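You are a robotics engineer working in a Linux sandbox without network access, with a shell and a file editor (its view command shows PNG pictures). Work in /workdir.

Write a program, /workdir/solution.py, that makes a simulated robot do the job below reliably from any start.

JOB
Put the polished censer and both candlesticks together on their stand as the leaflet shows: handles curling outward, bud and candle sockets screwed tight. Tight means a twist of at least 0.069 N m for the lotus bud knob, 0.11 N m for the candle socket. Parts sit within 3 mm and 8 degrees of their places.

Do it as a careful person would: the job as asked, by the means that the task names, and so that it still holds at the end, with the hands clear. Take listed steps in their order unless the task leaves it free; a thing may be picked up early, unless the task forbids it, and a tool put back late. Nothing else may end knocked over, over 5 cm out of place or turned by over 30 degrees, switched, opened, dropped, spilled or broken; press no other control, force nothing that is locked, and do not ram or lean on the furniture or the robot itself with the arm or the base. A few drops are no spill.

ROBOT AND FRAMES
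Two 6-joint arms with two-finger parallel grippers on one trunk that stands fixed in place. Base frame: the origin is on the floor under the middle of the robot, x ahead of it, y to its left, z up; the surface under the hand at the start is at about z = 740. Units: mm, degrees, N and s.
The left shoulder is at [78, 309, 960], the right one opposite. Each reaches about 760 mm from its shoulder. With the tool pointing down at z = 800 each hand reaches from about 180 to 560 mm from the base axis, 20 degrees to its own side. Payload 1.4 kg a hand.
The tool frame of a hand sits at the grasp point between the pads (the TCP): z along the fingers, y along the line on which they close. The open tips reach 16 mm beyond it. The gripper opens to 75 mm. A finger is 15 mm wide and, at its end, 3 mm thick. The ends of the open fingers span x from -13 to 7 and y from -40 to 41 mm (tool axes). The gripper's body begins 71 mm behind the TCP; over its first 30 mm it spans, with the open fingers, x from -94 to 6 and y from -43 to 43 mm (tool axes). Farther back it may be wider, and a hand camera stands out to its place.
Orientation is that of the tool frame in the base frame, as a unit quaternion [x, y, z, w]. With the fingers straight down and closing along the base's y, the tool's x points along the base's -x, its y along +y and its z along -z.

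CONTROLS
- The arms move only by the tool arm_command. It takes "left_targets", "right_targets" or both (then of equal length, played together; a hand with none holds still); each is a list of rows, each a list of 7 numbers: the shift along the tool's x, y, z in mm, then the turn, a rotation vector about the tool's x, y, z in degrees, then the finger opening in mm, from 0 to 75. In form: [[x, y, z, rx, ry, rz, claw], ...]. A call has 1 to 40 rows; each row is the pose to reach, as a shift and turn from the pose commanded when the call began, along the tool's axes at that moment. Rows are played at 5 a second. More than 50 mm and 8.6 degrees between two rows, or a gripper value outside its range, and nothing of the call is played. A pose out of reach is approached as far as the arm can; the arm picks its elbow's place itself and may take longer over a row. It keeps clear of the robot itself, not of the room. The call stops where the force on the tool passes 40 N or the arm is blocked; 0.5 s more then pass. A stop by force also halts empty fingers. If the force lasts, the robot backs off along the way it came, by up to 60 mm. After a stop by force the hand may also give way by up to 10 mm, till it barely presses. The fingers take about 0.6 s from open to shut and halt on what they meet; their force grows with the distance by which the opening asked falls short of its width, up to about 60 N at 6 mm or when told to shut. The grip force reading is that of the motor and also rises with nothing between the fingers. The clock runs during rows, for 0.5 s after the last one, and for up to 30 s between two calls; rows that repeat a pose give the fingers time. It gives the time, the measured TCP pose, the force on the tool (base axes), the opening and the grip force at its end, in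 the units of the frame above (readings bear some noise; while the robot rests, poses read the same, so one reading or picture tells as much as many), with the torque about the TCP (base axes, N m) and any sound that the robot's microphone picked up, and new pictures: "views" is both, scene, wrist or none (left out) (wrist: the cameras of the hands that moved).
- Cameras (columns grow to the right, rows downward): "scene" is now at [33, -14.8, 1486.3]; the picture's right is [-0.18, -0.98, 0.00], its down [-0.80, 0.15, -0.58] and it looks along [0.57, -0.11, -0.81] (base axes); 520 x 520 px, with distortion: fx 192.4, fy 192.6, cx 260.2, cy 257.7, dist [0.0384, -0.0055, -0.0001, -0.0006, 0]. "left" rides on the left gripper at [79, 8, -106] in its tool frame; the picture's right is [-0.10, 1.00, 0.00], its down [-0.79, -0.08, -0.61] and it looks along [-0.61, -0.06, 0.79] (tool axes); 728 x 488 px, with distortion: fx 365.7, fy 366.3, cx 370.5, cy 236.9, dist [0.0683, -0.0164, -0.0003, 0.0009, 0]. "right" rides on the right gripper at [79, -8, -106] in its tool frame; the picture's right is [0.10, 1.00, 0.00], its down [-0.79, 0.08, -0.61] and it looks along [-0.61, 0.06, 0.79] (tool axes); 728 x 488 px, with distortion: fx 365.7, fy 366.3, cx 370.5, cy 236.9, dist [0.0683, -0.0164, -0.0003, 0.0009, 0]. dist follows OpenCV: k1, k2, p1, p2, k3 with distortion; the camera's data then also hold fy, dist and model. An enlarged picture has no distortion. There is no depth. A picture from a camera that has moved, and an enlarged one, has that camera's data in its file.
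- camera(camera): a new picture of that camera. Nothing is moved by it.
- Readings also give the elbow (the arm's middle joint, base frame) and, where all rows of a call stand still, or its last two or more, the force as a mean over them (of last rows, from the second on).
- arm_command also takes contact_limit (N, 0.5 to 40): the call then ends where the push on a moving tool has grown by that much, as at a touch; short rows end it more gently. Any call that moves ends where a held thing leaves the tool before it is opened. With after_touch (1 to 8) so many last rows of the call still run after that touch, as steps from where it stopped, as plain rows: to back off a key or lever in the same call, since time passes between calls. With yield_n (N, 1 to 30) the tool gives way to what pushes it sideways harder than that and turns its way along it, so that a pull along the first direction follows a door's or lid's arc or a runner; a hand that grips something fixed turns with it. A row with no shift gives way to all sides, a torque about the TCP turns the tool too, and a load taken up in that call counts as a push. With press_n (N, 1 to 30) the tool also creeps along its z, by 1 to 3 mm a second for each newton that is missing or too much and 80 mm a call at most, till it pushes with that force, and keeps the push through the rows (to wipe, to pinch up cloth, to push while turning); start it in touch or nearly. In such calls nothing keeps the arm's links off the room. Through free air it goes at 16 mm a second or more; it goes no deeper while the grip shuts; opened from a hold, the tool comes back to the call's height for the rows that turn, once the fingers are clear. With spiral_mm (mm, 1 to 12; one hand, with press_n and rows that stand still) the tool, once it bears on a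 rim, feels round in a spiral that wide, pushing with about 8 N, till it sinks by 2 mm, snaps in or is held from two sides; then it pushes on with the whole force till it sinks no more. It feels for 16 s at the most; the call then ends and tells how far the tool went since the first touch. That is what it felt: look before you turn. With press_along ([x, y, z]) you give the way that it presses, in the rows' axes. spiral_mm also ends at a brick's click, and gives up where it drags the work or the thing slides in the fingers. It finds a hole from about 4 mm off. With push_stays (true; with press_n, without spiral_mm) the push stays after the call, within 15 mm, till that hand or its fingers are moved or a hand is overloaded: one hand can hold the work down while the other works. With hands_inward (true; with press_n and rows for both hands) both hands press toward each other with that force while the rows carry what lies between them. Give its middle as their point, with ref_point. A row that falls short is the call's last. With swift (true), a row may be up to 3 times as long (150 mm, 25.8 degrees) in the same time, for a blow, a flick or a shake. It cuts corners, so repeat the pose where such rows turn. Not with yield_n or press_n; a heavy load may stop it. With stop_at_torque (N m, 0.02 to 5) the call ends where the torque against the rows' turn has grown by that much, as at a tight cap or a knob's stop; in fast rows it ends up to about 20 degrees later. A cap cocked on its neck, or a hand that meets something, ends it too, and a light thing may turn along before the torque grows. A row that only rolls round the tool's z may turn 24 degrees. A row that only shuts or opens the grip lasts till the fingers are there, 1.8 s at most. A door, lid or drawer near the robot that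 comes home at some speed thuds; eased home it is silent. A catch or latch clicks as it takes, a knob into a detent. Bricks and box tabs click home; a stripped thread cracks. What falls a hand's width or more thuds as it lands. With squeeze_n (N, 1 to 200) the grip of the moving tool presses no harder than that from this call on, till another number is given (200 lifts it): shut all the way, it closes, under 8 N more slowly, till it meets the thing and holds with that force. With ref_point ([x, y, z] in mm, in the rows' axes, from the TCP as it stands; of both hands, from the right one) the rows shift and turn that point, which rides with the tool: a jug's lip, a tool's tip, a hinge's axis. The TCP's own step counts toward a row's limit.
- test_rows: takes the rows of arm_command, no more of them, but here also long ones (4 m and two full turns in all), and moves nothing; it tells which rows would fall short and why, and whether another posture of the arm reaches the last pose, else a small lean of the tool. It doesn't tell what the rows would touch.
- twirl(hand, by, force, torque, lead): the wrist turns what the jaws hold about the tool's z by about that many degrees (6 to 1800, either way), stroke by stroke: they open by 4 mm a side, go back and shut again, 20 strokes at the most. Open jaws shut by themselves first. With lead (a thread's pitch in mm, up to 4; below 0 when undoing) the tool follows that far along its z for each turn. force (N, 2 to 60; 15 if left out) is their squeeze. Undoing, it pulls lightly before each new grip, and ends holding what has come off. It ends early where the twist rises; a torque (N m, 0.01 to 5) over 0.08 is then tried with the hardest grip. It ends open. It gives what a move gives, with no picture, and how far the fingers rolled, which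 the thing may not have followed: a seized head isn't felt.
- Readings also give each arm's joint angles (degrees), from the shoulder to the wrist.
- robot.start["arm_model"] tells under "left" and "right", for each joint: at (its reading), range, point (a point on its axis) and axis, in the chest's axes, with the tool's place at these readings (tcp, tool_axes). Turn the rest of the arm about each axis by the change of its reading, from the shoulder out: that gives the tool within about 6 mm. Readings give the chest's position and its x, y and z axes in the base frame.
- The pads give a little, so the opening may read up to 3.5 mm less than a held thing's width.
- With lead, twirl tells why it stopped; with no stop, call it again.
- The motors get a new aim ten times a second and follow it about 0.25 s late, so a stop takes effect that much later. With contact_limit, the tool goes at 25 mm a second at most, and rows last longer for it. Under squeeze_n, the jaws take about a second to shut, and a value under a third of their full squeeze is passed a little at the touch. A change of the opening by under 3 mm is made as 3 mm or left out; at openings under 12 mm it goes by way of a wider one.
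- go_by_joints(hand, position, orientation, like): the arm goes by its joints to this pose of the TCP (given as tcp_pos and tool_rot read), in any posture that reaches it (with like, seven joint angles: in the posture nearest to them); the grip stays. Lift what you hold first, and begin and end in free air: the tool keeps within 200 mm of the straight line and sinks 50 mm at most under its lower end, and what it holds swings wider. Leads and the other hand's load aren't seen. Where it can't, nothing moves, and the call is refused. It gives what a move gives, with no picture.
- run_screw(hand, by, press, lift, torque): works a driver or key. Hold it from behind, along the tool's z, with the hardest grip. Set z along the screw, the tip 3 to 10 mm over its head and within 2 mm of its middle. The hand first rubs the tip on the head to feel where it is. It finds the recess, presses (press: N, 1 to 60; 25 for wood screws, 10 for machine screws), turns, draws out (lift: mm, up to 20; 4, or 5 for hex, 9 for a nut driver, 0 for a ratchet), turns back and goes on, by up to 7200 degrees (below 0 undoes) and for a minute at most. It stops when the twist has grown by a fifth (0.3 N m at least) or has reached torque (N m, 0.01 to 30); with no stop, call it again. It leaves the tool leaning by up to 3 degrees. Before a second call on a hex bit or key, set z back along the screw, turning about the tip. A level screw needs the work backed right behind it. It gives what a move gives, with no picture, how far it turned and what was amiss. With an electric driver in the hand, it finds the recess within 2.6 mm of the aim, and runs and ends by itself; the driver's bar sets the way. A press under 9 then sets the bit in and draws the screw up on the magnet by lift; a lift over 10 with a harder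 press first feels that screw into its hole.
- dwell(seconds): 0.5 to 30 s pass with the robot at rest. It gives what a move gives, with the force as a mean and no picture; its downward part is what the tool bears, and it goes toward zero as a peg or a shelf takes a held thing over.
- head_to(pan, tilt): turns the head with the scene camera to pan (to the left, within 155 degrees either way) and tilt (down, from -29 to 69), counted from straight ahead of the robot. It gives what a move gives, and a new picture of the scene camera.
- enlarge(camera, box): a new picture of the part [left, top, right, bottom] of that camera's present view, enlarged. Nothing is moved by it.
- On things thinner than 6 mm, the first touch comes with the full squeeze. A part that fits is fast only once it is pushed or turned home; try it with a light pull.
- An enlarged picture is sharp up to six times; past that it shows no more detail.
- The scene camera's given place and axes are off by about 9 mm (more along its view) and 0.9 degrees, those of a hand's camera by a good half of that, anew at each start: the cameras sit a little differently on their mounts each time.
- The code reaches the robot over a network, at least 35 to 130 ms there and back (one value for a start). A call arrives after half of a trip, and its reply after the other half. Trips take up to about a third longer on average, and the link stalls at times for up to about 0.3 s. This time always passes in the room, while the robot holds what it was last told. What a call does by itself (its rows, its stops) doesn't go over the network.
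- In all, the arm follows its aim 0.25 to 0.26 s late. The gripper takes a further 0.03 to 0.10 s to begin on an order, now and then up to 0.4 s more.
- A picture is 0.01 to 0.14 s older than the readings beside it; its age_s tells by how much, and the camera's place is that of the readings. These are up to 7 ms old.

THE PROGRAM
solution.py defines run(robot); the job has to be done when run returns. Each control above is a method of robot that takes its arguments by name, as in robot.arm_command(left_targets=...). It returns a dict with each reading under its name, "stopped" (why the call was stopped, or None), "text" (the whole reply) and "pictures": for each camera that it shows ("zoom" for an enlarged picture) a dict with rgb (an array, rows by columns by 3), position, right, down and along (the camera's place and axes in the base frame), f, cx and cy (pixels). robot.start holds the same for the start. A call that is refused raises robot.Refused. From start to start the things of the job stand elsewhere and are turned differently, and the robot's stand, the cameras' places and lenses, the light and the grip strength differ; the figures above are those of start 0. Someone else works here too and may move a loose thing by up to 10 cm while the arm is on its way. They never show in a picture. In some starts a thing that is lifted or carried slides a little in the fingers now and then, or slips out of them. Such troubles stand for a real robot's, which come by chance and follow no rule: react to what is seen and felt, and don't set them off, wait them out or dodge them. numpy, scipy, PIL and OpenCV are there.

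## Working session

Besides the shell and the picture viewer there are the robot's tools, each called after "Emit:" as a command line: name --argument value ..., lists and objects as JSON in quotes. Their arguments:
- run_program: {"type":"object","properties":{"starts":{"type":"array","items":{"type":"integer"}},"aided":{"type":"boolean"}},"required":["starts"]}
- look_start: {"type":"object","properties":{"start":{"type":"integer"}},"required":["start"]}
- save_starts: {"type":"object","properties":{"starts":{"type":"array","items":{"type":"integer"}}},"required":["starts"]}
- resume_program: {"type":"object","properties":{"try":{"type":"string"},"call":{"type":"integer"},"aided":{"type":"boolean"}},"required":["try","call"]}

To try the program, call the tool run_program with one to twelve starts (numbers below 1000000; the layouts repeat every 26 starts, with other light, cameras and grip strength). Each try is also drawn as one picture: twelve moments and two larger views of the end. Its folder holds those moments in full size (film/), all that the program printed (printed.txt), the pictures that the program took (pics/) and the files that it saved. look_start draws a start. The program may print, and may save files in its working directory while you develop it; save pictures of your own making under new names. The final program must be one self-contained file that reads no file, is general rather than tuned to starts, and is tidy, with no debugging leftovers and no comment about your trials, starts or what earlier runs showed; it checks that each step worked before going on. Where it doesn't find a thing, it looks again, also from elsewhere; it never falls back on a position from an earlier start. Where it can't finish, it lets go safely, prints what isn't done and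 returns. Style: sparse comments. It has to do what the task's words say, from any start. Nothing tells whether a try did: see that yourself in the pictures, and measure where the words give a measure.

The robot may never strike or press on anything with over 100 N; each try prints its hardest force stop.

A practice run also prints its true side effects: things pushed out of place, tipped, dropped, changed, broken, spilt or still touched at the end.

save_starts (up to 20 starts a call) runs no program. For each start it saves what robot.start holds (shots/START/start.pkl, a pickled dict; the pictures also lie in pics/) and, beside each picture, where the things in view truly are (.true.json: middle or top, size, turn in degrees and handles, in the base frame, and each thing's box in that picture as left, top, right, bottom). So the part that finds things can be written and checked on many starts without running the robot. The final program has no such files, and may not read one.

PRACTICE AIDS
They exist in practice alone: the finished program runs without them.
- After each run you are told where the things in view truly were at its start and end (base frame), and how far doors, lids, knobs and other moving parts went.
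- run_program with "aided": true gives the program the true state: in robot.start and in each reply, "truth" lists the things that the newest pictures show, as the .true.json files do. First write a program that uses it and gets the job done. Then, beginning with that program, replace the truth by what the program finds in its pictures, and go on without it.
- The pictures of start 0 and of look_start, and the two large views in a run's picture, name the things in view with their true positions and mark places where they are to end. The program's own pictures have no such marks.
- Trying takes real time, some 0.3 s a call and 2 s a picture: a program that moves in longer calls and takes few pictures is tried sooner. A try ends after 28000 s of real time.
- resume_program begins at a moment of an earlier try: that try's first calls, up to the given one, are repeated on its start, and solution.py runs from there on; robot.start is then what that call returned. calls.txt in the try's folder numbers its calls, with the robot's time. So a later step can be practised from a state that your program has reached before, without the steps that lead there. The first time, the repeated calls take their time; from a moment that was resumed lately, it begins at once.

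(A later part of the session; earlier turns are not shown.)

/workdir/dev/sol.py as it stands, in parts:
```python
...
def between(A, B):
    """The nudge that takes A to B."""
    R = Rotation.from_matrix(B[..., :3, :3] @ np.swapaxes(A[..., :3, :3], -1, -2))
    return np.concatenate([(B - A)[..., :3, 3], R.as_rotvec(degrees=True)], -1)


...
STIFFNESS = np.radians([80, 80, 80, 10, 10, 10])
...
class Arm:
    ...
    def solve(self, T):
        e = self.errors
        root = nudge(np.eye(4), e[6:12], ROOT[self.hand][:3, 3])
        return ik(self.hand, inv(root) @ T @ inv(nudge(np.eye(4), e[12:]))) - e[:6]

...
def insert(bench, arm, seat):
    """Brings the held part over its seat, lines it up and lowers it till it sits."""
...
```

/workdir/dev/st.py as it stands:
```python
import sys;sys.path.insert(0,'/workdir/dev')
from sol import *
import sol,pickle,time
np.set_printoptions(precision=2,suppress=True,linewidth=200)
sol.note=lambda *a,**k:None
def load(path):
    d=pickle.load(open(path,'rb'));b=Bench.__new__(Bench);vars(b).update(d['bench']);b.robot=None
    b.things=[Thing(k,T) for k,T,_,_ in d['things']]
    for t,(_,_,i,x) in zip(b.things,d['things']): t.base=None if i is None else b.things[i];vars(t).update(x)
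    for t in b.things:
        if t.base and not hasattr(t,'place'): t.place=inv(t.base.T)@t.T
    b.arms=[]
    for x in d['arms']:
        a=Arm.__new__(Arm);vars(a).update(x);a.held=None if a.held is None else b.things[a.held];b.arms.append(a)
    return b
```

```bash
cd /workdir && OPENBLAS_NUM_THREADS=1 python - <<'E'
import sys;sys.path.insert(0,'dev')
from st import *
np.set_printoptions(precision=2,suppress=True,linewidth=200)
for run in ('046_start11','046_start0'):
    o=pickle.load(open(f'/workdir/runs/{run}/out.pkl','rb'));o0=o[0]
    print(run)
    for x in o:
        d=between(x['read'],x['true'])
        dq=np.linalg.solve(x['J'],d)
        print(str(x['tag'])[:20].ljust(20),'aim',(x['aim']-x['sag']-o0['q'])[[0,4]],'q',(x['q']-o0['q'])[[0,4]],'true',(x['q']+dq-o0['q'])[[0,4]],'dq',dq[[0,4]], 'tq',np.array(x['torque']))
E
```

```text
046_start11
start                aim [-0.03  0.11] q [0. 0.] true [-0.01 -0.02] dq [-0.01 -0.02] tq [ 0.01 -0.03 -0.03]
('stair', 0)         aim [0.12 0.11] q [ 0.11 -0.01] true [-0.01 -0.01] dq [-0.12  0.  ] tq [ 0.   -0.01  0.02]
('stair', 0)         aim [0.27 0.11] q [0.19 0.01] true [0.   0.01] dq [-0.19 -0.  ] tq [-0.03 -0.02  0.01]
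('stair', 0)         aim [0.42 0.11] q [ 0.22 -0.01] true [-0. -0.] dq [-0.22  0.  ] tq [-0.02  0.01 -0.01]
('stair', 0)         aim [0.57 0.11] q [ 0.3 -0. ] true [-0.   -0.01] dq [-0.31 -0.01] tq [-0.05 -0.04 -0.02]
('stair', 0)         aim [0.72 0.11] q [ 0.55 -0.03] true [0.24 0.02] dq [-0.32  0.05] tq [-0.01 -0.04  0.03]
('stair', 0)         aim [0.87 0.11] q [ 0.55 -0.03] true [0.25 0.02] dq [-0.3   0.05] tq [-0.01 -0.01  0.03]
('stair', 0)         aim [1.02 0.11] q [0.79 0.  ] true [ 0.48 -0.  ] dq [-0.31 -0.01] tq [ 0.01  0.02 -0.02]
('stair', 0)         aim [0.87 0.11] q [0.78 0.01] true [0.49 0.01] dq [-0.28 -0.  ] tq [-0.03 -0.04 -0.02]
('stair', 0)         aim [0.72 0.11] q [ 0.63 -0.01] true [ 0.48 -0.01] dq [-0.15 -0.  ] tq [ 0.01  0.01 -0.02]
('stair', 0)         aim [0.57 0.11] q [0.57 0.02] true [ 0.48 -0.02] dq [-0.09 -0.04] tq [ 0.01 -0.01 -0.03]
('stair', 0)         aim [0.42 0.11] q [ 0.53 -0.01] true [ 0.47 -0.03] dq [-0.06 -0.01] tq [-0.04  0.01  0.  ]
('stair', 0)         aim [0.27 0.11] q [0.47 0.02] true [ 0.46 -0.03] dq [-0.01 -0.05] tq [-0.03 -0.02 -0.02]
('stair', 0)         aim [0.12 0.11] q [0.36 0.02] true [ 0.39 -0.01] dq [ 0.03 -0.03] tq [ 0.01 -0.05 -0.01]
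('stair', 0)         aim [-0.03  0.11] q [ 0.11 -0.  ] true [0.15 0.  ] dq [0.03 0.01] tq [ 0.02 -0.01  0.01]
('stair', 0)         aim [-0.18  0.11] q [ 0.11 -0.  ] true [0.14 0.01] dq [0.03 0.01] tq [ 0.04 -0.01 -0.04]
('stair', 0)         aim [-0.33  0.11] q [-0.18 -0.01] true [-0.14 -0.01] dq [ 0.04 -0.  ] tq [0.01 0.01 0.02]
('stair', 0)         aim [-0.48  0.11] q [-0.19 -0.  ] true [-0.15  0.  ] dq [0.04 0.  ] tq [-0.03  0.   -0.05]
('stair', 0)         aim [-0.63  0.11] q [-0.3  0. ] true [-0.26  0.01] dq [0.03 0.01] tq [-0.02 -0.03 -0.02]
('stair', 0)         aim [-0.78  0.11] q [-0.49 -0.  ] true [-0.49  0.04] dq [0.01 0.04] tq [ 0.01 -0.03 -0.01]
('stair', 0)         aim [-0.63  0.11] q [-0.49 -0.  ] true [-0.5   0.03] dq [-0.    0.03] tq [-0.05 -0.02 -0.03]
('stair', 0)         aim [-0.48  0.11] q [-0.45 -0.02] true [-0.51  0.02] dq [-0.07  0.04] tq [ 0.   -0.01 -0.03]
('stair', 0)         aim [-0.33  0.11] q [-0.39 -0.  ] true [-0.51  0.02] dq [-0.13  0.02] tq [0.02 0.02 0.  ]
('stair', 0)         aim [-0.18  0.11] q [-0.34 -0.03] true [-0.52  0.02] dq [-0.17  0.04] tq [-0.03 -0.02 -0.02]
('stair', 0)         aim [-0.03  0.11] q [-0.27 -0.01] true [-0.5   0.03] dq [-0.24  0.04] tq [-0.04 -0.01 -0.03]
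('stair', 0)         aim [0.12 0.11] q [-0.22  0.01] true [-0.5   0.03] dq [-0.28  0.02] tq [ 0.01  0.   -0.03]
('stair', 0)         aim [0.27 0.11] q [-0.21  0.01] true [-0.48  0.03] dq [-0.28  0.03] tq [-0.03  0.    0.02]
('stair', 0)         aim [0.42 0.11] q [-0.2  0. ] true [-0.46  0.05] dq [-0.26  0.04] tq [-0.02  0.01  0.  ]
('stair', 0)         aim [0.57 0.11] q [ 0.02 -0.01] true [-0.25  0.03] dq [-0.27  0.04] tq [-0.04 -0.02  0.  ]
rest                 aim [ 0.02 -0.01] q [-0.04  0.02] true [-0.24  0.04] dq [-0.2   0.02] tq [ 0.01 -0.05  0.03]
('pulse', 0, 0.15)   aim [0.11 0.02] q [ 0.01 -0.  ] true [-0.25  0.01] dq [-0.26  0.01] tq [-0.07 -0.03  0.03]
('pulse', 0, 0.3)    aim [ 0.31 -0.  ] q [0.11 0.  ] true [-0.17  0.01] dq [-0.27  0.01] tq [-0.03 -0.01 -0.04]
('pulse', 0, -0.15)  aim [-0.04  0.  ] q [-0.07 -0.01] true [-0.17  0.01] dq [-0.1   0.02] tq [-0.05 -0.04  0.03]
('pulse', 0, -0.15)  aim [-0.22 -0.01] q [-0.18 -0.01] true [-0.16  0.01] dq [0.02 0.02] tq [-0.02 -0.03  0.  ]
('pulse', 0, -0.3)   aim [-0.48 -0.01] q [-0.39 -0.  ] true [-0.36  0.04] dq [0.03 0.04] tq [ 0.   -0.03 -0.01]
('pulse', 0, 0.15)   aim [-0.24 -0.  ] q [-0.22  0.01] true [-0.36  0.04] dq [-0.13  0.02] tq [ 0.   -0.03  0.01]
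('pulse', 0, 0.15)   aim [-0.07  0.01] q [-0.16 -0.02] true [-0.37  0.02] dq [-0.21  0.04] tq [-0.04  0.    0.03]
('pulse', 0, 0.45)   aim [ 0.29 -0.02] q [0.09 0.01] true [-0.22  0.03] dq [-0.31  0.02] tq [-0.02 -0.02  0.03]
('pulse', 0, -0.45)  aim [-0.36  0.01] q [-0.23  0.02] true [-0.24 -0.  ] dq [-0.01 -0.02] tq [-0.02 -0.05 -0.01]
('stair', 4)         aim [-0.36  0.26] q [-0.19  0.1 ] true [-0.23  0.03] dq [-0.04 -0.07] tq [ 0.   -0.03 -0.01]
('stair', 4)         aim [-0.36  0.51] q [-0.22  0.11] true [-0.24  0.02] dq [-0.02 -0.09] tq [ 0.01 -0.03  0.  ]
('stair', 4)         aim [-0.36  0.76] q [-0.22  0.11] true [-0.24  0.02] dq [-0.02 -0.09] tq [ 0.   -0.06 -0.03]
('stair', 4)         aim [-0.36  1.01] q [-0.23  0.12] true [-0.25  0.02] dq [-0.02 -0.1 ] tq [ 0.   -0.06  0.02]
('stair', 4)         aim [-0.36  1.26] q [-0.23  0.47] true [-0.24  0.39] dq [-0.01 -0.08] tq [ 0.07 -0.04 -0.03]
('stair', 4)         aim [-0.36  1.01] q [-0.21  0.51] true [-0.24  0.4 ] dq [-0.03 -0.11] tq [ 0.07 -0.04 -0.02]
('stair', 4)         aim [-0.36  0.76] q [-0.23  0.47] true [-0.26  0.39] dq [-0.02 -0.08] tq [-0.01  0.02 -0.04]
('stair', 4)         aim [-0.36  0.51] q [-0.13  0.47] true [-0.25  0.4 ] dq [-0.13 -0.07] tq [ 0.    0.01 -0.01]
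('stair', 4)         aim [-0.36  0.26] q [-0.18  0.39] true [-0.24  0.42] dq [-0.06  0.03] tq [-0.02 -0.04  0.  ]
('stair', 4)         aim [-0.36  0.01] q [-0.21  0.31] true [-0.25  0.4 ] dq [-0.04  0.09] tq [0.   0.02 0.  ]
('stair', 4)         aim [-0.36 -0.24] q [-0.21  0.31] true [-0.26  0.4 ] dq [-0.05  0.09] tq [ 0.01  0.04 -0.01]
('stair', 4)         aim [-0.36 -0.49] q [-0.2  0.2] true [-0.27  0.34] dq [-0.06  0.13] tq [-0.08  0.01 -0.05]
('stair', 4)         aim [-0.36 -0.74] q [-0.24 -0.28] true [-0.29 -0.18] dq [-0.06  0.11] tq [-0.06  0.05  0.  ]
('stair', 4)         aim [-0.36 -0.99] q [-0.2 -0.3] true [-0.29 -0.18] dq [-0.09  0.12] tq [-0.03  0.03 -0.05]
('stair', 4)         aim [-0.36 -1.24] q [-0.27 -0.71] true [-0.28 -0.63] dq [-0.01  0.08] tq [-0.02  0.03 -0.01]
('stair', 4)         aim [-0.36 -0.99] q [-0.26 -0.72] true [-0.29 -0.64] dq [-0.03  0.07] tq [-0.04  0.01  0.  ]
('stair', 4)         aim [-0.36 -0.74] q [-0.25 -0.62] true [-0.29 -0.64] dq [-0.04 -0.02] tq [-0.05 -0.04  0.02]
('stair', 4)         aim [-0.36 -0.49] q [-0.28 -0.61] true [-0.31 -0.64] dq [-0.03 -0.03] tq [ 0.05  0.   -0.02]
('stair', 4)         aim [-0.36 -0.24] q [-0.33 -0.58] true [-0.32 -0.66] dq [ 0.01 -0.07] tq [ 0.04 -0.02 -0.02]
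('stair', 4)         aim [-0.36  0.01] q [-0.31 -0.5 ] true [-0.32 -0.63] dq [-0.01 -0.13] tq [ 0.02 -0.08  0.05]
('stair', 4)         aim [-0.36  0.26] q [-0.36 -0.52] true [-0.33 -0.62] dq [ 0.04 -0.11] tq [ 0.01 -0.06 -0.03]
('stair', 4)         aim [-0.36  0.51] q [-0.32 -0.19] true [-0.34 -0.3 ] dq [-0.02 -0.11] tq [ 0.09 -0.01  0.02]
rest                 aim [-0.32 -0.19] q [-0.18 -0.21] true [-0.34 -0.27] dq [-0.16 -0.06] tq [ 0.   -0.04  0.02]
('pulse', 4, 0.15)   aim [-0.18 -0.06] q [-0.1 -0.2] true [-0.34 -0.27] dq [-0.24 -0.07] tq [ 0.03 -0.04  0.05]
('pulse', 4, 0.3)    aim [-0.1  0.1] q [-0.18 -0.21] true [-0.34 -0.27] dq [-0.16 -0.06] tq [ 0.02 -0.06  0.03]
('pulse', 4, -0.15)  aim [-0.18 -0.36] q [-0.19 -0.3 ] true [-0.34 -0.27] dq [-0.16  0.03] tq [ 0.    0.   -0.01]
('pulse', 4, -0.15)  aim [-0.19 -0.45] q [-0.22 -0.29] true [-0.34 -0.27] dq [-0.13  0.02] tq [-0.04  0.01 -0.02]
('pulse', 4, -0.3)   aim [-0.22 -0.59] q [-0.25 -0.32] true [-0.34 -0.29] dq [-0.09  0.02] tq [-0.06  0.    0.01]
('pulse', 4, 0.15)   aim [-0.25 -0.17] q [-0.19 -0.2 ] true [-0.33 -0.27] dq [-0.15 -0.07] tq [-0.01  0.02  0.  ]
('pulse', 4, 0.15)   aim [-0.19 -0.05] q [-0.11 -0.19] true [-0.34 -0.27] dq [-0.23 -0.08] tq [ 0.01 -0.02  0.01]
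('pulse', 4, 0.45)   aim [-0.11  0.26] q [-0.16  0.08] true [-0.34 -0.02] dq [-0.19 -0.09] tq [-0.01 -0.03  0.01]
('pulse', 4, -0.45)  aim [-0.16 -0.37] q [-0.23 -0.28] true [-0.34 -0.25] dq [-0.11  0.03] tq [0.02 0.04 0.01]
('follow', 3, 1)     aim [-0.23 -0.28] q [-0.19 -0.2 ] true [-0.33 -0.24] dq [-0.13 -0.04] tq [-0.02 -0.04  0.02]
('follow', 3, -1)    aim [-0.19 -0.2 ] q [-0.23 -0.23] true [-0.34 -0.24] dq [-0.1  -0.02] tq [0.03 0.02 0.03]
('follow', 3, 1)     aim [-0.23 -0.23] q [-0.17 -0.22] true [-0.34 -0.25] dq [-0.17 -0.03] tq [-0.06 -0.02 -0.01]
('follow', 3, -1)    aim [-0.17 -0.22] q [-0.17 -0.21] true [-0.34 -0.24] dq [-0.17 -0.03] tq [0.01 0.07 0.01]
('follow', 1, 1)     aim [-0.17 -0.21] q [-0.15 -0.22] true [-0.35 -0.25] dq [-0.2  -0.02] tq [0.01 0.01 0.04]
('follow', 1, -1)    aim [-0.15 -0.22] q [-0.19 -0.2 ] true [-0.34 -0.24] dq [-0.15 -0.04] tq [-0.02  0.03 -0.01]
('follow', 1, 1)     aim [-0.19 -0.2 ] q [-0.2 -0.2] true [-0.35 -0.25] dq [-0.15 -0.05] tq [ 0.03 -0.01 -0.03]
('follow', 1, -1)    aim [-0.2 -0.2] q [-0.19 -0.2 ] true [-0.32 -0.23] dq [-0.13 -0.02] tq [-0.04  0.01  0.01]
046_start0
start                aim [-0.08 -0.01] q [0. 0.] true [-0.  0.] dq [-0.  0.] tq [ 0.03  0.01 -0.01]
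('stair', 0)         aim [ 0.07 -0.01] q [ 0.01 -0.01] true [0.   0.01] dq [-0.01  0.01] tq [ 0.02 -0.03 -0.04]
('stair', 0)         aim [ 0.22 -0.01] q [0.17 0.01] true [-0.    0.01] dq [-0.17 -0.01] tq [0.01 0.03 0.01]
('stair', 0)         aim [ 0.37 -0.01] q [0.2 0. ] true [0.01 0.02] dq [-0.19  0.02] tq [-0.01  0.    0.  ]
('stair', 0)         aim [ 0.52 -0.01] q [ 0.24 -0.02] true [0.01 0.01] dq [-0.22  0.03] tq [-0.01  0.    0.01]
('stair', 0)         aim [ 0.67 -0.01] q [0.27 0.01] true [0.03 0.03] dq [-0.24  0.02] tq [ 0.    0.   -0.02]
('stair', 0)         aim [ 0.82 -0.01] q [ 0.32 -0.01] true [0.08 0.03] dq [-0.24  0.04] tq [0.   0.   0.05]
('stair', 0)         aim [ 0.97 -0.01] q [0.38 0.01] true [0.15 0.03] dq [-0.24  0.02] tq [ 0.01 -0.04 -0.02]
('stair', 0)         aim [ 0.82 -0.01] q [0.38 0.01] true [0.17 0.05] dq [-0.21  0.04] tq [-0.03  0.01 -0.02]
('stair', 0)         aim [ 0.67 -0.01] q [0.37 0.01] true [0.18 0.04] dq [-0.19  0.03] tq [ 0.01 -0.04 -0.04]
('stair', 0)         aim [ 0.52 -0.01] q [0.3 0. ] true [0.18 0.03] dq [-0.12  0.03] tq [-0.03 -0.03  0.02]
('stair', 0)         aim [ 0.37 -0.01] q [0.27 0.01] true [0.18 0.03] dq [-0.09  0.02] tq [-0.01 -0.07  0.02]
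('stair', 0)         aim [ 0.22 -0.01] q [0.2 0. ] true [0.18 0.02] dq [-0.02  0.02] tq [ 0.   -0.06 -0.01]
('stair', 0)         aim [ 0.07 -0.01] q [ 0.12 -0.01] true [0.17 0.02] dq [0.05 0.03] tq [ 0.    0.   -0.04]
('stair', 0)         aim [-0.08 -0.01] q [0.1 0. ] true [0.17 0.02] dq [0.07 0.02] tq [-0.01 -0.05 -0.02]
('stair', 0)         aim [-0.23 -0.01] q [0.06 0.02] true [0.15 0.02] dq [ 0.09 -0.  ] tq [0.04 0.   0.  ]
('stair', 0)         aim [-0.38 -0.01] q [ 0.02 -0.01] true [0.13 0.  ] dq [0.11 0.01] tq [-0.01 -0.02  0.01]
('stair', 0)         aim [-0.53 -0.01] q [-0.08 -0.01] true [0.05 0.02] dq [0.12 0.03] tq [-0.04 -0.04  0.01]
('stair', 0)         aim [-0.68 -0.01] q [-0.21  0.01] true [-0.12  0.01] dq [0.09 0.  ] tq [-0.01 -0.04 -0.03]
('stair', 0)         aim [-0.83 -0.01] q [-0.36  0.03] true [-0.25  0.01] dq [ 0.11 -0.02] tq [-0.01  0.   -0.02]
('stair', 0)         aim [-0.68 -0.01] q [-0.39 -0.01] true [-0.27  0.01] dq [0.12 0.01] tq [-0.01  0.    0.  ]
('stair', 0)         aim [-0.53 -0.01] q [-0.36  0.03] true [-0.28  0.  ] dq [ 0.08 -0.03] tq [-0.02 -0.03  0.04]
('stair', 0)         aim [-0.38 -0.01] q [-0.31  0.01] true [-0.28  0.  ] dq [ 0.03 -0.01] tq [0.01 0.01 0.01]
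('stair', 0)         aim [-0.23 -0.01] q [-0.19 -0.01] true [-0.28  0.  ] dq [-0.09  0.01] tq [-0.02 -0.01  0.03]
('stair', 0)         aim [-0.08 -0.01] q [-0.1  0. ] true [-0.27  0.02] dq [-0.17  0.02] tq [-0.01  0.03  0.03]
('stair', 0)         aim [ 0.07 -0.01] q [-0.1  0. ] true [-0.27  0.01] dq [-0.17  0.01] tq [ 0.01  0.02 -0.02]
('stair', 0)         aim [ 0.22 -0.01] q [-0.08 -0.01] true [-0.27  0.02] dq [-0.19  0.03] tq [-0.03  0.05  0.02]
('stair', 0)         aim [ 0.37 -0.01] q [-0.03  0.01] true [-0.25  0.03] dq [-0.22  0.02] tq [ 0.   -0.04  0.  ]
('stair', 0)         aim [ 0.52 -0.01] q [-0.  0.] true [-0.21  0.02] dq [-0.21  0.02] tq [-0.02 -0.02  0.02]
rest                 aim [-0.  0.] q [-0.14  0.02] true [-0.2   0.02] dq [-0.06  0.  ] tq [0.   0.   0.03]
('pulse', 0, 0.15)   aim [0.01 0.02] q [-0.09 -0.01] true [-0.2   0.01] dq [-0.11  0.02] tq [-0.02  0.02  0.02]
('pulse', 0, 0.3)    aim [ 0.21 -0.01] q [ 0.04 -0.02] true [-0.18  0.03] dq [-0.22  0.04] tq [-0.01  0.04  0.01]
('pulse', 0, -0.15)  aim [-0.11 -0.02] q [-0.13  0.01] true [-0.18  0.02] dq [-0.05  0.01] tq [0.   0.05 0.01]
('pulse', 0, -0.15)  aim [-0.28  0.01] q [-0.21  0.01] true [-0.19  0.01] dq [0.02 0.01] tq [0.02 0.04 0.  ]
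('pulse', 0, -0.3)   aim [-0.51  0.01] q [-0.31  0.01] true [-0.24  0.  ] dq [ 0.07 -0.  ] tq [-0.01  0.02  0.01]
('pulse', 0, 0.15)   aim [-0.16  0.01] q [-0.13  0.01] true [-0.24  0.02] dq [-0.11  0.01] tq [-0.02  0.04 -0.01]
('pulse', 0, 0.15)   aim [0.02 0.01] q [-0.1  0. ] true [-0.23  0.02] dq [-0.13  0.02] tq [0.01 0.01 0.01]
('pulse', 0, 0.45)   aim [0.35 0.  ] q [ 0.02 -0.01] true [-0.21  0.03] dq [-0.24  0.04] tq [-0.01  0.07 -0.01]
('pulse', 0, -0.45)  aim [-0.43 -0.01] q [-0.32  0.01] true [-0.23  0.01] dq [ 0.09 -0.01] tq [0.02 0.02 0.01]
('stair', 4)         aim [-0.43  0.24] q [-0.35  0.02] true [-0.24  0.01] dq [ 0.11 -0.01] tq [-0.01  0.03  0.  ]
('stair', 4)         aim [-0.43  0.49] q [-0.34  0.12] true [-0.25  0.01] dq [ 0.09 -0.11] tq [ 0.03  0.02 -0.03]
('stair', 4)         aim [-0.43  0.74] q [-0.35  0.08] true [-0.26  0.02] dq [ 0.09 -0.06] tq [ 0.06  0.02 -0.06]
('stair', 4)         aim [-0.43  0.99] q [-0.3  0.7] true [-0.25  0.62] dq [ 0.05 -0.08] tq [ 0.03 -0.02  0.02]
('stair', 4)         aim [-0.43  1.24] q [-0.33  0.67] true [-0.26  0.61] dq [ 0.07 -0.06] tq [ 0.02 -0.05  0.01]
('stair', 4)         aim [-0.43  0.99] q [-0.31  0.7 ] true [-0.25  0.63] dq [ 0.05 -0.07] tq [ 0.03 -0.03  0.  ]
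('stair', 4)         aim [-0.43  0.74] q [-0.36  0.58] true [-0.27  0.61] dq [0.09 0.03] tq [-0.02 -0.03  0.  ]
('stair', 4)         aim [-0.43  0.49] q [-0.27  0.59] true [-0.28  0.61] dq [-0.01  0.03] tq [ 0.01 -0.05 -0.03]
('stair', 4)         aim [-0.43  0.24] q [-0.31  0.5 ] true [-0.28  0.6 ] dq [0.02 0.1 ] tq [-0.05 -0.01 -0.01]
('stair', 4)         aim [-0.43 -0.01] q [-0.31  0.5 ] true [-0.29  0.59] dq [0.01 0.09] tq [-0.1  -0.04 -0.02]
('stair', 4)         aim [-0.43 -0.26] q [-0.25  0.52] true [-0.27  0.63] dq [-0.03  0.1 ] tq [-0.06 -0.05  0.01]
('stair', 4)         aim [-0.43 -0.51] q [-0.33  0.01] true [-0.3   0.07] dq [0.02 0.06] tq [-0.04 -0.02 -0.02]
('stair', 4)         aim [-0.43 -0.76] q [-0.26 -0.02] true [-0.29  0.09] dq [-0.03  0.11] tq [-0.04 -0.05 -0.03]
('stair', 4)         aim [-0.43 -1.01] q [-0.39 -0.6 ] true [-0.33 -0.51] dq [0.06 0.1 ] tq [-0.06 -0.05 -0.04]
('stair', 4)         aim [-0.43 -1.26] q [-0.26 -0.62] true [-0.32 -0.51] dq [-0.07  0.12] tq [ 0.   -0.05  0.02]
('stair', 4)         aim [-0.43 -1.01] q [-0.42 -0.59] true [-0.34 -0.52] dq [0.08 0.07] tq [-0.03 -0.02  0.01]
('stair', 4)         aim [-0.43 -0.76] q [-0.43 -0.59] true [-0.35 -0.55] dq [0.08 0.03] tq [-0.02 -0.05 -0.03]
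('stair', 4)         aim [-0.43 -0.51] q [-0.42 -0.49] true [-0.34 -0.52] dq [ 0.08 -0.03] tq [ 0.02 -0.02 -0.03]
('stair', 4)         aim [-0.43 -0.26] q [-0.42 -0.49] true [-0.34 -0.51] dq [ 0.08 -0.02] tq [ 0.02 -0.02  0.  ]
('stair', 4)         aim [-0.43 -0.01] q [-0.38 -0.41] true [-0.34 -0.51] dq [ 0.04 -0.1 ] tq [ 0.06  0.03 -0.03]
('stair', 4)         aim [-0.43  0.24] q [-0.4 -0.4] true [-0.35 -0.5 ] dq [ 0.05 -0.1 ] tq [ 0.03 -0.02 -0.02]
('stair', 4)         aim [-0.43  0.49] q [-0.32  0.11] true [-0.33  0.  ] dq [-0.01 -0.1 ] tq [ 0.02 -0.03  0.01]
rest                 aim [-0.32  0.11] q [-0.31  0.01] true [-0.33  0.01] dq [-0.01  0.  ] tq [ 0.   -0.04 -0.02]
('pulse', 4, 0.15)   aim [-0.31  0.16] q [-0.3  0. ] true [-0.33  0.01] dq [-0.03  0.01] tq [ 0.04 -0.05  0.03]
('pulse', 4, 0.3)    aim [-0.3  0.3] q [-0.27  0.08] true [-0.32  0.02] dq [-0.06 -0.06] tq [ 0.05 -0.01  0.04]
('pulse', 4, -0.15)  aim [-0.27 -0.07] q [-0.28 -0.01] true [-0.33  0.02] dq [-0.05  0.03] tq [0.   0.01 0.02]
('pulse', 4, -0.15)  aim [-0.28 -0.16] q [-0.22  0.01] true [-0.32  0.02] dq [-0.11  0.01] tq [-0.01 -0.03  0.03]
('pulse', 4, -0.3)   aim [-0.22 -0.29] q [-0.26 -0.12] true [-0.33  0.  ] dq [-0.07  0.12] tq [-0.03 -0.07  0.02]
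('pulse', 4, 0.15)   aim [-0.26  0.03] q [-0.28 -0.01] true [-0.33  0.01] dq [-0.05  0.02] tq [0.   0.   0.01]
('pulse', 4, 0.15)   aim [-0.28  0.14] q [-0.4  0. ] true [-0.33  0.02] dq [0.08 0.01] tq [-0.01 -0.01  0.  ]
('pulse', 4, 0.45)   aim [-0.4   0.45] q [-0.37  0.39] true [-0.34  0.37] dq [ 0.03 -0.01] tq [ 0.03 -0.01  0.01]
('pulse', 4, -0.45)  aim [-0.37 -0.06] q [-0.35  0.03] true [-0.35  0.05] dq [0.01 0.02] tq [ 0.01  0.04 -0.02]
('follow', 3, 1)     aim [-0.35  0.03] q [-0.32  0.01] true [-0.35  0.06] dq [-0.03  0.04] tq [ 0.01 -0.06 -0.03]
('follow', 3, -1)    aim [-0.32  0.01] q [-0.24  0.02] true [-0.33  0.07] dq [-0.09  0.05] tq [0.   0.05 0.  ]
('follow', 3, 1)     aim [-0.24  0.02] q [-0.25  0.02] true [-0.35  0.04] dq [-0.11  0.02] tq [ 0.   -0.06  0.02]
('follow', 3, -1)    aim [-0.25  0.02] q [-0.14  0.02] true [-0.31  0.1 ] dq [-0.17  0.08] tq [0.03 0.08 0.  ]
('follow', 1, 1)     aim [-0.14  0.02] q [-0.23  0.02] true [-0.34  0.06] dq [-0.1   0.04] tq [-0.02  0.01  0.  ]
('follow', 1, -1)    aim [-0.23  0.02] q [-0.3  0. ] true [-0.33  0.06] dq [-0.03  0.06] tq [ 0.   -0.03  0.02]
('follow', 1, 1)     aim [-0.3  0. ] q [-0.33  0.02] true [-0.36  0.03] dq [-0.03  0.01] tq [-0.01  0.03  0.  ]
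('follow', 1, -1)    aim [-0.33  0.02] q [-0.19  0.1 ] true [-0.33  0.06] dq [-0.14 -0.04] tq [ 0.04 -0.01  0.01]
```

```bash
cd /workdir && cat > dev/t_back2.py <<'E'
from st import *
from scipy.optimize import least_squares
for run in sys.argv[1:]:
    o=pickle.load(open(f'/workdir/runs/{run}/out.pkl','rb'))
    dq=np.array([np.linalg.solve(x['J'],between(x['read'],x['true'])) for x in o])
    v=np.array([x['aim']-x['sag']-x['q'] for x in o])
    tau=np.array([np.degrees(x['J'][:3].T@np.array(x['force'])/1000)+x['J'][3:].T@np.array(x['torque']) for x in o])
    for j in (0,4):
        for name,u in(('lead',v[:,j]),('tau',tau[:,j]/STIFFNESS[j])):
            r=least_squares(lambda p:p[0]-p[1]*np.tanh(u/p[2])-dq[:,j],[0,.17,.3])
            print(run,j,name,r.x.round(3),'res',r.fun.std().round(3),'raw',dq[:,j].std().round(3))
        r=least_squares(lambda p:p[0]-p[1]*np.tanh(v[:,j]/p[2]+p[3]*tau[:,j])-dq[:,j],[0,.17,.3,0]);print('  both',r.x.round(3),r.fun.std().round(3))
        c=np.polyfit(v[:,j],tau[:,j],1);print('  tau vs lead',c,(tau[:,j]-np.polyval(c,v[:,j])).std())
E
cd dev && OPENBLAS_NUM_THREADS=1 python t_back2.py 046_start11 046_start0
```

```text
046_start11 0 lead [-0.12  0.16  0.22] res 0.06 raw 0.105
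046_start11 0 tau [-0.12 -0.07  0.01] res 0.085 raw 0.105
  both [-0.12  0.17  0.27 -0.68] 0.058
  tau vs lead [-0.53  0.01] 0.16990788682578553
046_start11 4 lead [0.01 0.17 0.97] res 0.036 raw 0.056
046_start11 4 tau [-0.01 -0.03  0.46] res 0.051 raw 0.056
  both [ 0.01  0.17  1.05 -0.54] 0.035
  tau vs lead [-0.11 -0.  ] 0.09522789911723524
046_start0 0 lead [-0.04  0.22  0.41] res 0.068 raw 0.109
046_start0 0 tau [  -0.06 -125.47  329.91] res 0.09 raw 0.109
  both [-0.05  0.19  0.36 -1.01] 0.06
  tau vs lead [-0.48  0.07] 0.20149542266293535
046_start0 4 lead [0.01 0.1  0.46] res 0.027 raw 0.047
046_start0 4 tau [   0.02  -40.85 1058.67] res 0.04 raw 0.047
  both [ 0.02  0.12  0.6  -1.01] 0.024
  tau vs lead [-0.18 -0.03] 0.10607517351910731
```

```bash
cd /workdir && cat dev/ed.py build.py && cat src/f_plan.py
```

```text
def sub(p,old,new):
    p='/workdir/'+p;s=open(p).read();assert s.count(old)==1,(p,old,s.count(old));open(p,'w').write(s.replace(old,new))
def cut(p,a,b,new):
    p='/workdir/'+p;s=open(p).read();i=s.index(a);j=s.index(b,i) if b else len(s);open(p,'w').write(s[:i]+new+s[j:])
A,S,V,D,W,P,J,H=['src/'+f+'.py' for f in 'a_base b_shapes c_vision d_arm e_world f_plan g_job h_run'.split()];K='dev/hooks.py'
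import glob,sys,re
def source(): return '\n\n'.join(open(f).read() for f in sorted(glob.glob('/workdir/src/*.py')))
if __name__=='__main__':
    s=source();open('/workdir/dev/sol.py','w').write(s)
    if sys.argv[1:]==['final']: open('/workdir/solution.py','w').write(re.sub(r'(?m)^ *note\(.*\n','',s))
    elif sys.argv[1:]: open('/workdir/solution.py','w').write(s+'\n\n'+open('/workdir/dev/hooks.py').read()+'\n\n'+open(f'/workdir/dev/{sys.argv[1]}.py').read())
# ---------------------------------------------------------------- choosing grasps

# For each part: how low the fingertips reach on it, and its width for each heading of the hand.
GRASPS = {'stand': (20.3, {-90: 52, 90: 52}), 'plinth': (15.5, {0: 48, 90: 66}),
          'bowl': (58.5, dict.fromkeys(range(0, 180, 15), 54)), 'lid': (7, {0: 56}), 'bud': (3.5, {0: 21}),
          'handle': (22, {0: 6, 180: 6, 90: 14, -90: 14}), 'foot': (42, {0: 6}), 'stem': (22, {0: 24}), 'dish': (3.5, {0: 56}),
          'socket': (8, {0: 22})}
WALL = shift(62.5)
KEEP_OFF = dict(foot=85, bowl=75, block=75, leaflet=0)
FINGERTIP = np.array([(6.1, 0, 14), (3.8, 0, 16), (-4.6, 0, 16), (-9.1, 0, 14)])
LAID = ROLLING | {'handle'}
SPARE, STOPOVER, EDGEWISE = 14, 5, 10


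@cache
def grasps(kind):
    """Tool poses in the part's frame, by grasp and symmetric copy, and each grasp's width."""
    floor, widths = GRASPS[kind]
    found = []
    for heading, lean in product(widths, range(-135, 140, 5)):
        edgewise = kind == 'handle' and heading % 180 > 0
        least = {'stand': -10, 'foot': -55}.get(kind, -35)
        if not (abs(lean) > 50 if edgewise else kind in LAID or least <= lean < 70):
            continue
        # The fingertips must not reach past the side on which the part may be lying.
        G = ry(180 - lean) @ shift(*-PAD)
        tip, way = apply(G, FINGERTIP), np.sign(lean) * (kind in LAID and abs(lean) > 25)
        back = way * max((way * tip[:, 0]).max() - (1.2 if edgewise else 4.7 if kind == 'handle' else 7.3), 0)
        G = rz(heading) @ shift(-back, 0, floor - 5 * edgewise - tip[:, 2].min()) @ G
        G = shift(2.2) @ G if kind == 'handle' else G
        found.append((WALL @ G if kind == 'stand' else G, widths[heading]))
    for a, b in product((0, 5, 10), (90, -90)) if kind in SCREWED else ():
        found.append((shift(*SHAPES[kind].mid) @ rz(a) @ rx(b) @ shift(*-PAD - (1, 0, 2.5)), SHAPES[kind].hi[2]))
    return symmetries(kind) @ np.array([G for G, _ in found])[:, None], np.array([width for _, width in found])


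def opened(width):
    """How far the fingers open round a part. A handle that is taken by its edges needs room for its curl."""
    return np.where(abs(width - 12.5) < 3.5, 56, np.minimum(width + SPARE, 75))


def lean_of(tools):
    return np.degrees(np.arctan2(-tools[..., 2, 0], -tools[..., 2, 2]))


def steep(tools, slack):
    return (tools[..., 2, 2] < -.4 + .04 * slack) & (abs(tools[..., 2, 1]) < .3 + .05 * slack)


def tool_costs(arm, tools, width, relief, rise, slack=False):
    """How awkward each tool pose is to reach from above; infinite where it cannot be done.

    Plans keep a reserve, which slack frees once the part is in the hand.
    """
    costs = np.full(tools.shape[:-2], np.inf)
    at = np.nonzero(steep(tools, slack))
    T, width = tools[at], np.broadcast_to(width, costs.shape)[at]
    q = arm.solve(np.array([T, shift(z=rise) @ T]))
    room, bend = margin(q).min(0), np.nan_to_num(q[..., 2]).min(0) - KINK
    ok = (room > 5 - 3 * slack) & (bend > 16 - 6 * slack)
    T, q, width, at = T[ok], q[0, ok], width[ok], tuple(i[ok] for i in at)
    cost = ((np.maximum(14 - room[ok], 0) / 6) ** 2 + (np.maximum(50 - bend[ok], 0) / 18) ** 2 + (q[:, 4] / 50) ** 2
            + (q[:, 5] / 110) ** 2 + ((lean_of(T) - 12) / 30) ** 2 + (T[:, 2, 1] / .2) ** 2)
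    for i in np.array_split(np.arange(len(T)), 1 + len(T) // 1000) if len(T) else ():
        shut, free, wide = (relief.under_fingers(T[i], gap, slack) for gap in
                            (width[i], opened(width[i]), width[i] + SPARE + 10))
        hand = relief.under_hand(T[i])
        clear = (np.minimum(shut, free) > 1.5 - 1.5 * slack) & (hand > 8 - 4 * slack)
        clear &= clear_of_robot(arm.hand, q[i], 10 - 10 * slack)
        cost[i] += np.where(clear, (np.maximum(25 - hand, 0) / 12) ** 2 + 2 * (wide < 1.5), np.inf)
    costs[at] = cost
    return costs


def headroom(kind, T):
    """How far above its grasp the hand is clear of a part."""
    shape = SHAPES[kind]
    return max(25, .7 * shape.radius) if (tilt(T) > 30).any() else shape.hi[2] - GRASPS[kind][0] + 16


def site_costs(bench, kind, T, relief, rise=None):
    """Costs of a part at T, or at each of several like poses, by arm, grasp and copy."""
    G, widths = grasps(kind)
    tools, rise = T[..., None, None, :, :] @ G, rise or headroom(kind, T)
    costs = np.min([np.stack([tool_costs(arm, tools, widths[:, None], relief, rise, slack) for arm in bench.arms], -3)
                    + 15 * slack for slack in {False, bench.setbacks > 1}], 0)
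    if kind == 'handle':
        costs += EDGEWISE * (widths[:, None] > 6)
    return costs + .4 * bench.setbacks * bench.rng.random(costs.shape[-3:])


def for_turning(costs):
    """Costs of the copies of a grasp as the middle of a stroke."""
    return np.mean([np.roll(costs, k, -1) for k in range(-2, 3)], 0)


def free_places(bench, kind, relief, barred, lying):
    """Poses in which a part could be set down on the table."""
    shape, places = SHAPES[kind], []
    radius = norm(shape.corners[:, :2], axis=1).max() + 12
    disc = radius * np.array([(0, 0, 0)] + [(r * np.cos(a), r * np.sin(a), 0) for r in (.5, 1) for a in np.arange(12) * .52])
    for x, y in product(np.arange(150, 600, 30), np.arange(-540, 541, 30)):
        X = disc + (x, y, TABLE)
        if relief.above(X, relief.coarse) > -1 and bench.on_top(X[:1], radius + 45) and not barred(kind, X[0]):
            places.append(shift(x, y))
    sides = FALLEN[kind][:1 if kind in ROUND else 3] if lying else [np.eye(4)]
    ways = [rz(a) @ side for side in sides for a in range(0, 360 if lying or kind not in ROUND else 1, 30)]
    poses = [resting(kind, P @ R @ shift(*-shape.mid)) for P in places for R in ways]
    return np.array([poses[i] for i in bench.rng.permutation(len(poses))[:160]]).reshape(-1, 4, 4)


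def landings(arm, kind, grip, width, places, relief, slack=False):
    """Tool poses that set a held part down, by place, spin and slant, with their costs.

    A part that rights itself may be let go a little aslant, and any part a little above the table.
    """
    slants = np.arange(-15, 16, 5) if kind in ROLLING | {'foot'} else np.zeros(1)
    tools = (places[:, None] @ symmetries(kind) @ inv(grip) @ shift(*PAD))[:, :, None] @ ry(slants) @ shift(*-PAD)
    costs = np.full(tools.shape[:3], np.inf)
    at = np.nonzero(steep(tools, slack))
    low = apply(tools[at] @ grip, SHAPES[kind].corners[::3])[..., 2].min(-1)
    lift = (low + 2.5 - apply(tools[at], FINGERTIP)[..., 2].min(-1)).clip(0, 3)
    tools[at] = shift(z=TABLE - low + lift) @ tools[at]
    costs[at] = tool_costs(arm, tools[at], width, relief, 25, slack) + .3 * (slants[at[2]] / 5) ** 2 + .2 * lift
    return tools, costs


def seat_costs(bench, kind, seat):
    costs = site_costs(bench, kind, seat.pose, bench.relief(), seat.depth + 25)
    if kind in SCREWED:
        costs = np.where(grasps(kind)[0][..., 2, 2] < -.72, for_turning(costs), np.inf)
    return 2 * costs.min(-1)


def near(stands, reserve=15, tools=np.zeros((0, 4, 4))):
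    """A test of whether a part is in the way of a stand, or of the hand, at one of these poses."""
    hull = apply(tools, np.r_[HAND_HULL, FINGER_HULL + (0, 37, 0), FINGER_HULL - (0, 41, 0)]).reshape(-1, 3)

    def barred(kind, X):
        local, size = abs(apply(inv(stands), X[None])[..., 0, :2]), SHAPES[kind].hi
        low = hull[hull[:, 2] < TABLE + size[2] + 10 + reserve]
        return ((local < SHAPES['stand'].hi[:2] + KEEP_OFF.get(kind, 55) + reserve).all(-1).any()
                or (norm((low - X)[:, :2], axis=1) < size[0] + 20 + reserve).any())
    return barred


def relief_at_turn(bench, thing):
    """The table as it will be when it is this part's turn, without the part."""
    built = bench.all('stand')
    for kind, (base, places, _) in STEPS.items():
        built += [Thing(kind, t.T @ T) for t in built if t.kind == base for T in places]
        if kind == thing.kind:
            break
    used = {t.kind for t in built} - {thing.kind}
    return Relief(built + [t for t in bench.things if t is not thing and t.kind not in used])


Move = namedtuple('Move', 'cost arm tool width places onward', defaults=(None, None))


def route(bench, thing, goal, barred, stopover=True):
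    """The first move of the best way to take a part to a goal, given as costs by arm and grasp.

    Without a goal, any place will do from which it can be taken later, upright if possible.
    """
    kind, relief = thing.kind, bench.relief([thing])
    start = site_costs(bench, kind, thing.T, relief)
    G, widths = grasps(kind)
    take = start.min(-1)

    def move(a, g, cost, *stop):
        return Move(take[a, g] + cost, bench.arms[a], G[g, start[a, g].argmin()], widths[g], *stop)

    total = take + (np.inf if goal is None else goal)
    a, g = np.unravel_index(total.argmin(), total.shape)
    best = move(a, g, np.inf if goal is None else goal[a, g])
    if best.cost < STOPOVER + 2 or not stopover:
        return best
    if kind == 'handle' and goal is not None:
        seats = [s for s in handle_stations(bench.things) if occupant(bench.things, s) in (None, thing)]
        there = site_costs(bench, kind, np.array([s.pose for s in seats]).reshape(-1, 4, 4), relief).min(-1)
        onward = STOPOVER + (there + goal).min((1, 2))
        hops = STOPOVER + (there[:, None] + there).min((2, 3))
        for _ in range(2):
            onward = np.minimum(onward, (hops + onward).min(1, initial=np.inf))
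        for seat, costs in zip(seats, there + onward[:, None, None]):
            a, g = np.unravel_index((take + costs).argmin(), take.shape)
            best = min(best, move(a, g, costs[a, g], seat), key=lambda m: m.cost)
        goal = np.minimum(goal, (there + onward[:, None, None]).min(0, initial=np.inf))
    for lying in [False] * (kind != 'handle') + [True] * (kind in LAID):
        if lying and (best.cost < 2 * STOPOVER + 5 or kind == 'handle' and thing.base):
            break
        places = free_places(bench, kind, relief, barred, lying)
        there = site_costs(bench, kind, places, relief_at_turn(bench, thing) if goal is None else relief).min(-1)
        if lying and kind in ROLLING:
            raising = abs(G[:, 0, 2, 2] + np.cos(np.radians(45))) < .05
            onward = 2 * STOPOVER + 4 + np.where(raising, there, np.inf).min((1, 2))
        else:
            onward = STOPOVER + (there + (0 if goal is None else goal)).min((1, 2))
        onward += norm(places[:, :2, 3] - thing.T[:2, 3], axis=1) / 250
        places, onward = (x[np.argsort(onward)[:60]] for x in (places, onward))
        for a, g in zip(*np.nonzero(take + onward.min(initial=np.inf) < best.cost)):
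            costs = landings(bench.arms[a], kind, inv(G[g, 0]), widths[g], places, relief)[1].min((1, 2)) + onward
            best = min(best, move(a, g, costs.min(), places, onward), key=lambda m: m.cost)
    return best


def next_move(bench, kind):
    """The part of this kind to take next, its move and the seat that it is meant for."""
    barred = near(bench.all('stand')[0].T)
    for seat in open_seats(bench.things, kind):
        goal = seat_costs(bench, kind, seat)
        loose = [t for t in bench.all(kind) if not t.home and occupant(bench.things, seat) in (None, t)]
        for stopover in False, True:
            moves = {t: route(bench, t, goal, barred, stopover) for t in loose}
            thing = min(moves, key=lambda t: moves[t].cost, default=None)
            if thing and moves[thing].cost < (np.inf if stopover else STOPOVER + 2):
                return thing, moves[thing], seat
    raise Trouble(f'no {kind} is within reach')


def rehearse(bench):
    """The cost of the hardest step, were the set built with the stand where it is."""
    trial, worst = copy(bench), 0
    trial.things = [t for t in bench.things if t.home or t.kind in ('block', 'leaflet', 'handle')]
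    for kind in STEPS:
        while seats := open_seats(trial.things, kind):
            seat = seats[0]
            cost = seat_costs(trial, kind, seat).min()
            if kind == 'handle' and any(not t.home for t in trial.all(kind)):
                try:
                    thing, move, seat = next_move(trial, kind)
                except Trouble:
                    return np.inf
                trial.things.remove(thing)
                cost = move.cost - 2 * STOPOVER
            part, worst = Thing(kind, seat.pose), max(worst, cost)
            part.base, part.home = seat.base, True
            trial.things.append(part)
    return worst


def stand_move(bench):
    """The next move toward a place for the stand at which each handle goes straight into its ear."""
    stand, loose = bench.all('stand')[0], loose_parts(bench)
    fixed, relief = bench.relief([stand, *loose]), bench.relief([stand])
    grid = product(range(340, 540, 20), range(-160, 161, 20), range(0, 180, 12))
    places = np.array([shift(x, y, TABLE) @ rz(a) for x, y, a in grid])
    plan = stand.shape.rough * [1.1, 1.35, 0]
    places = places[[bench.on_top(apply(T, stand.shape.corners[:4]), 25)
                     and fixed.above(apply(T, plan), fixed.coarse) > -1 for T in places]]

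    def costs(kind, T, rise=None):
        return site_costs(bench, kind, places @ T, fixed, rise).min(-1)

    def holding(T):
        return np.minimum(site_costs(bench, 'stand', T, relief), site_costs(bench, 'stand', T, fixed) + 3)

    take = np.min([site_costs(bench, 'handle', t.T, bench.relief([t, *loose])).min(-1) for t in bench.all('handle')], 0)
    total = sum((take.clip(0, 30) + 2 * costs('handle', shift(z=34) @ T, 60)).min((1, 2)) for T in STEPS['handle'][1])
    far = np.maximum(norm((places - stand.T)[:, :2, 3], axis=1) / 45, abs(wrap(yaw(places) - yaw(stand.T), 180)) / 27)
    total += 4 * (far > 1) + .2 * far + [3 * sum(near(T, 0)(t.kind, t.centre) for t in loose) for T in places]
    best, start = np.argsort(total)[:150], holding(stand.T)
    places, total = places[best], total[best]
    total += sum(costs('foot', shift(z=95) @ T, 30).min((1, 2)) for T in STEPS['foot'][1])
    end = holding(places)
    total = total[:, None, None] + start.min(-1) + end.min(-1)
    if np.isinf(total.min(initial=np.inf)):
        raise Trouble('there is no better place for the stand')
    i, a, g = np.unravel_index(total.argmin(), total.shape)
    (G, widths), stands = grasps('stand'), np.array([stand.T, places[i]])
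    tools = G[g, [start[a, g].argmin(), end[i, a, g].argmin()]]
    blocking = [t for t in loose if near(places[i], 0)(t.kind, t.centre)
                or np.isinf(tool_costs(bench.arms[a], stands @ tools, widths[g], Relief([t]), 25)).any()]
    if blocking:
        return clear_away(bench, blocking, near(stands, tools=stands @ tools))
    return stand, Move(total.min(), bench.arms[a], tools[0], widths[g], places[[i]], 0), None


def loose_parts(bench):
    return [t for t in bench.things if t.kind in STEPS and not t.base]


def clear_away(bench, things, barred):
    moves = {t: route(bench, t, None, barred) for t in things}
    thing = min(moves, key=lambda t: moves[t].cost, default=None)
    if not thing or np.isinf(moves[thing].cost):
        raise Trouble('nothing can be cleared away')
    return thing, moves[thing], None


def best_shove(bench, things):
    """The part, the arm and the first and last tool pose of a push with shut fingers that brings it into the open."""
    options = []
    for thing, way in product(things, rz(np.arange(0, 360, 15))):
        X, ahead, rest = apply(thing.T, thing.shape.rough), way[:3, 0], bench.relief([thing])
        if any(rest.above(X + s * ahead, rest.bare) < -3 for s in (15, 30, 45)) or not bench.on_top(X + 45 * ahead, 40):
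            continue
        low = X[X[:, 2] < X[:, 2].min() + 20]
        tip = low.mean(0) + ahead * ((low - low.mean(0)) @ ahead).min() - 14 * ahead
        tips = shift(*tip[:2], X[:, 2].min() + 5) @ way @ rz(np.arange(0, 360, 30))[:, None] @ ry(180 - np.arange(-20, 61, 10))
        path = np.array([shift(*s * ahead) @ tips @ shift(z=-16) for s in (0, 28, 56)])
        then = min(site_costs(bench, thing.kind, shift(*45 * ahead) @ thing.T, rest).min(), 30)
        for arm in bench.arms:
            costs = tool_costs(arm, path[0], 0, bench.relief(), 40, True) + tool_costs(arm, path, 0, rest, 40, True).max(0)
            costs += 3 * abs(tips[..., :3, 0] @ ahead)
            i, j = np.unravel_index(costs.argmin(), costs.shape)
            options.append((costs.min() + then, thing, arm, path[0, i, j], path[-1, i, j]))
    cost, *shove = min(options, key=lambda option: option[0], default=[np.inf])
    if np.isinf(cost):
        raise Trouble('nothing can be pushed into the open')
    return shove


def hemmed_in(bench):
    """The loose parts that will be hard to get at once the set has grown beside them."""
    def cost(thing, relief):
        return site_costs(bench, thing.kind, thing.T, relief).min()

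    return [t for t in loose_parts(bench) if t.lifts < 2 and near(bench.all('stand')[0].T, 120)(t.kind, t.centre)
            and cost(t, relief_at_turn(bench, t)) > cost(t, bench.relief([t])) + 8]


def with_room(bench, kind):
    """The next move for this kind of part or, where loose parts hinder it, a move that clears one of them away."""
    def without(things):
        trial = copy(bench)
        trial.things = [t for t in bench.things if t not in things]
        return next_move(trial, kind)

    with suppress(Trouble):
        return without([])
    hindering = [t for t in loose_parts(bench) if t.kind != kind]
    wanted, move, _ = without(hindering)
    for thing in sorted(hindering, key=lambda t: -norm(t.centre - wanted.centre)):
        if len(hindering) > 1:
            with suppress(Trouble):
                move = without(set(hindering) - {thing})[1]
                hindering.remove(thing)
    return clear_away(bench, hindering, near(bench.all('stand')[0].T, 40, wanted.T @ move.tool[None]))
```

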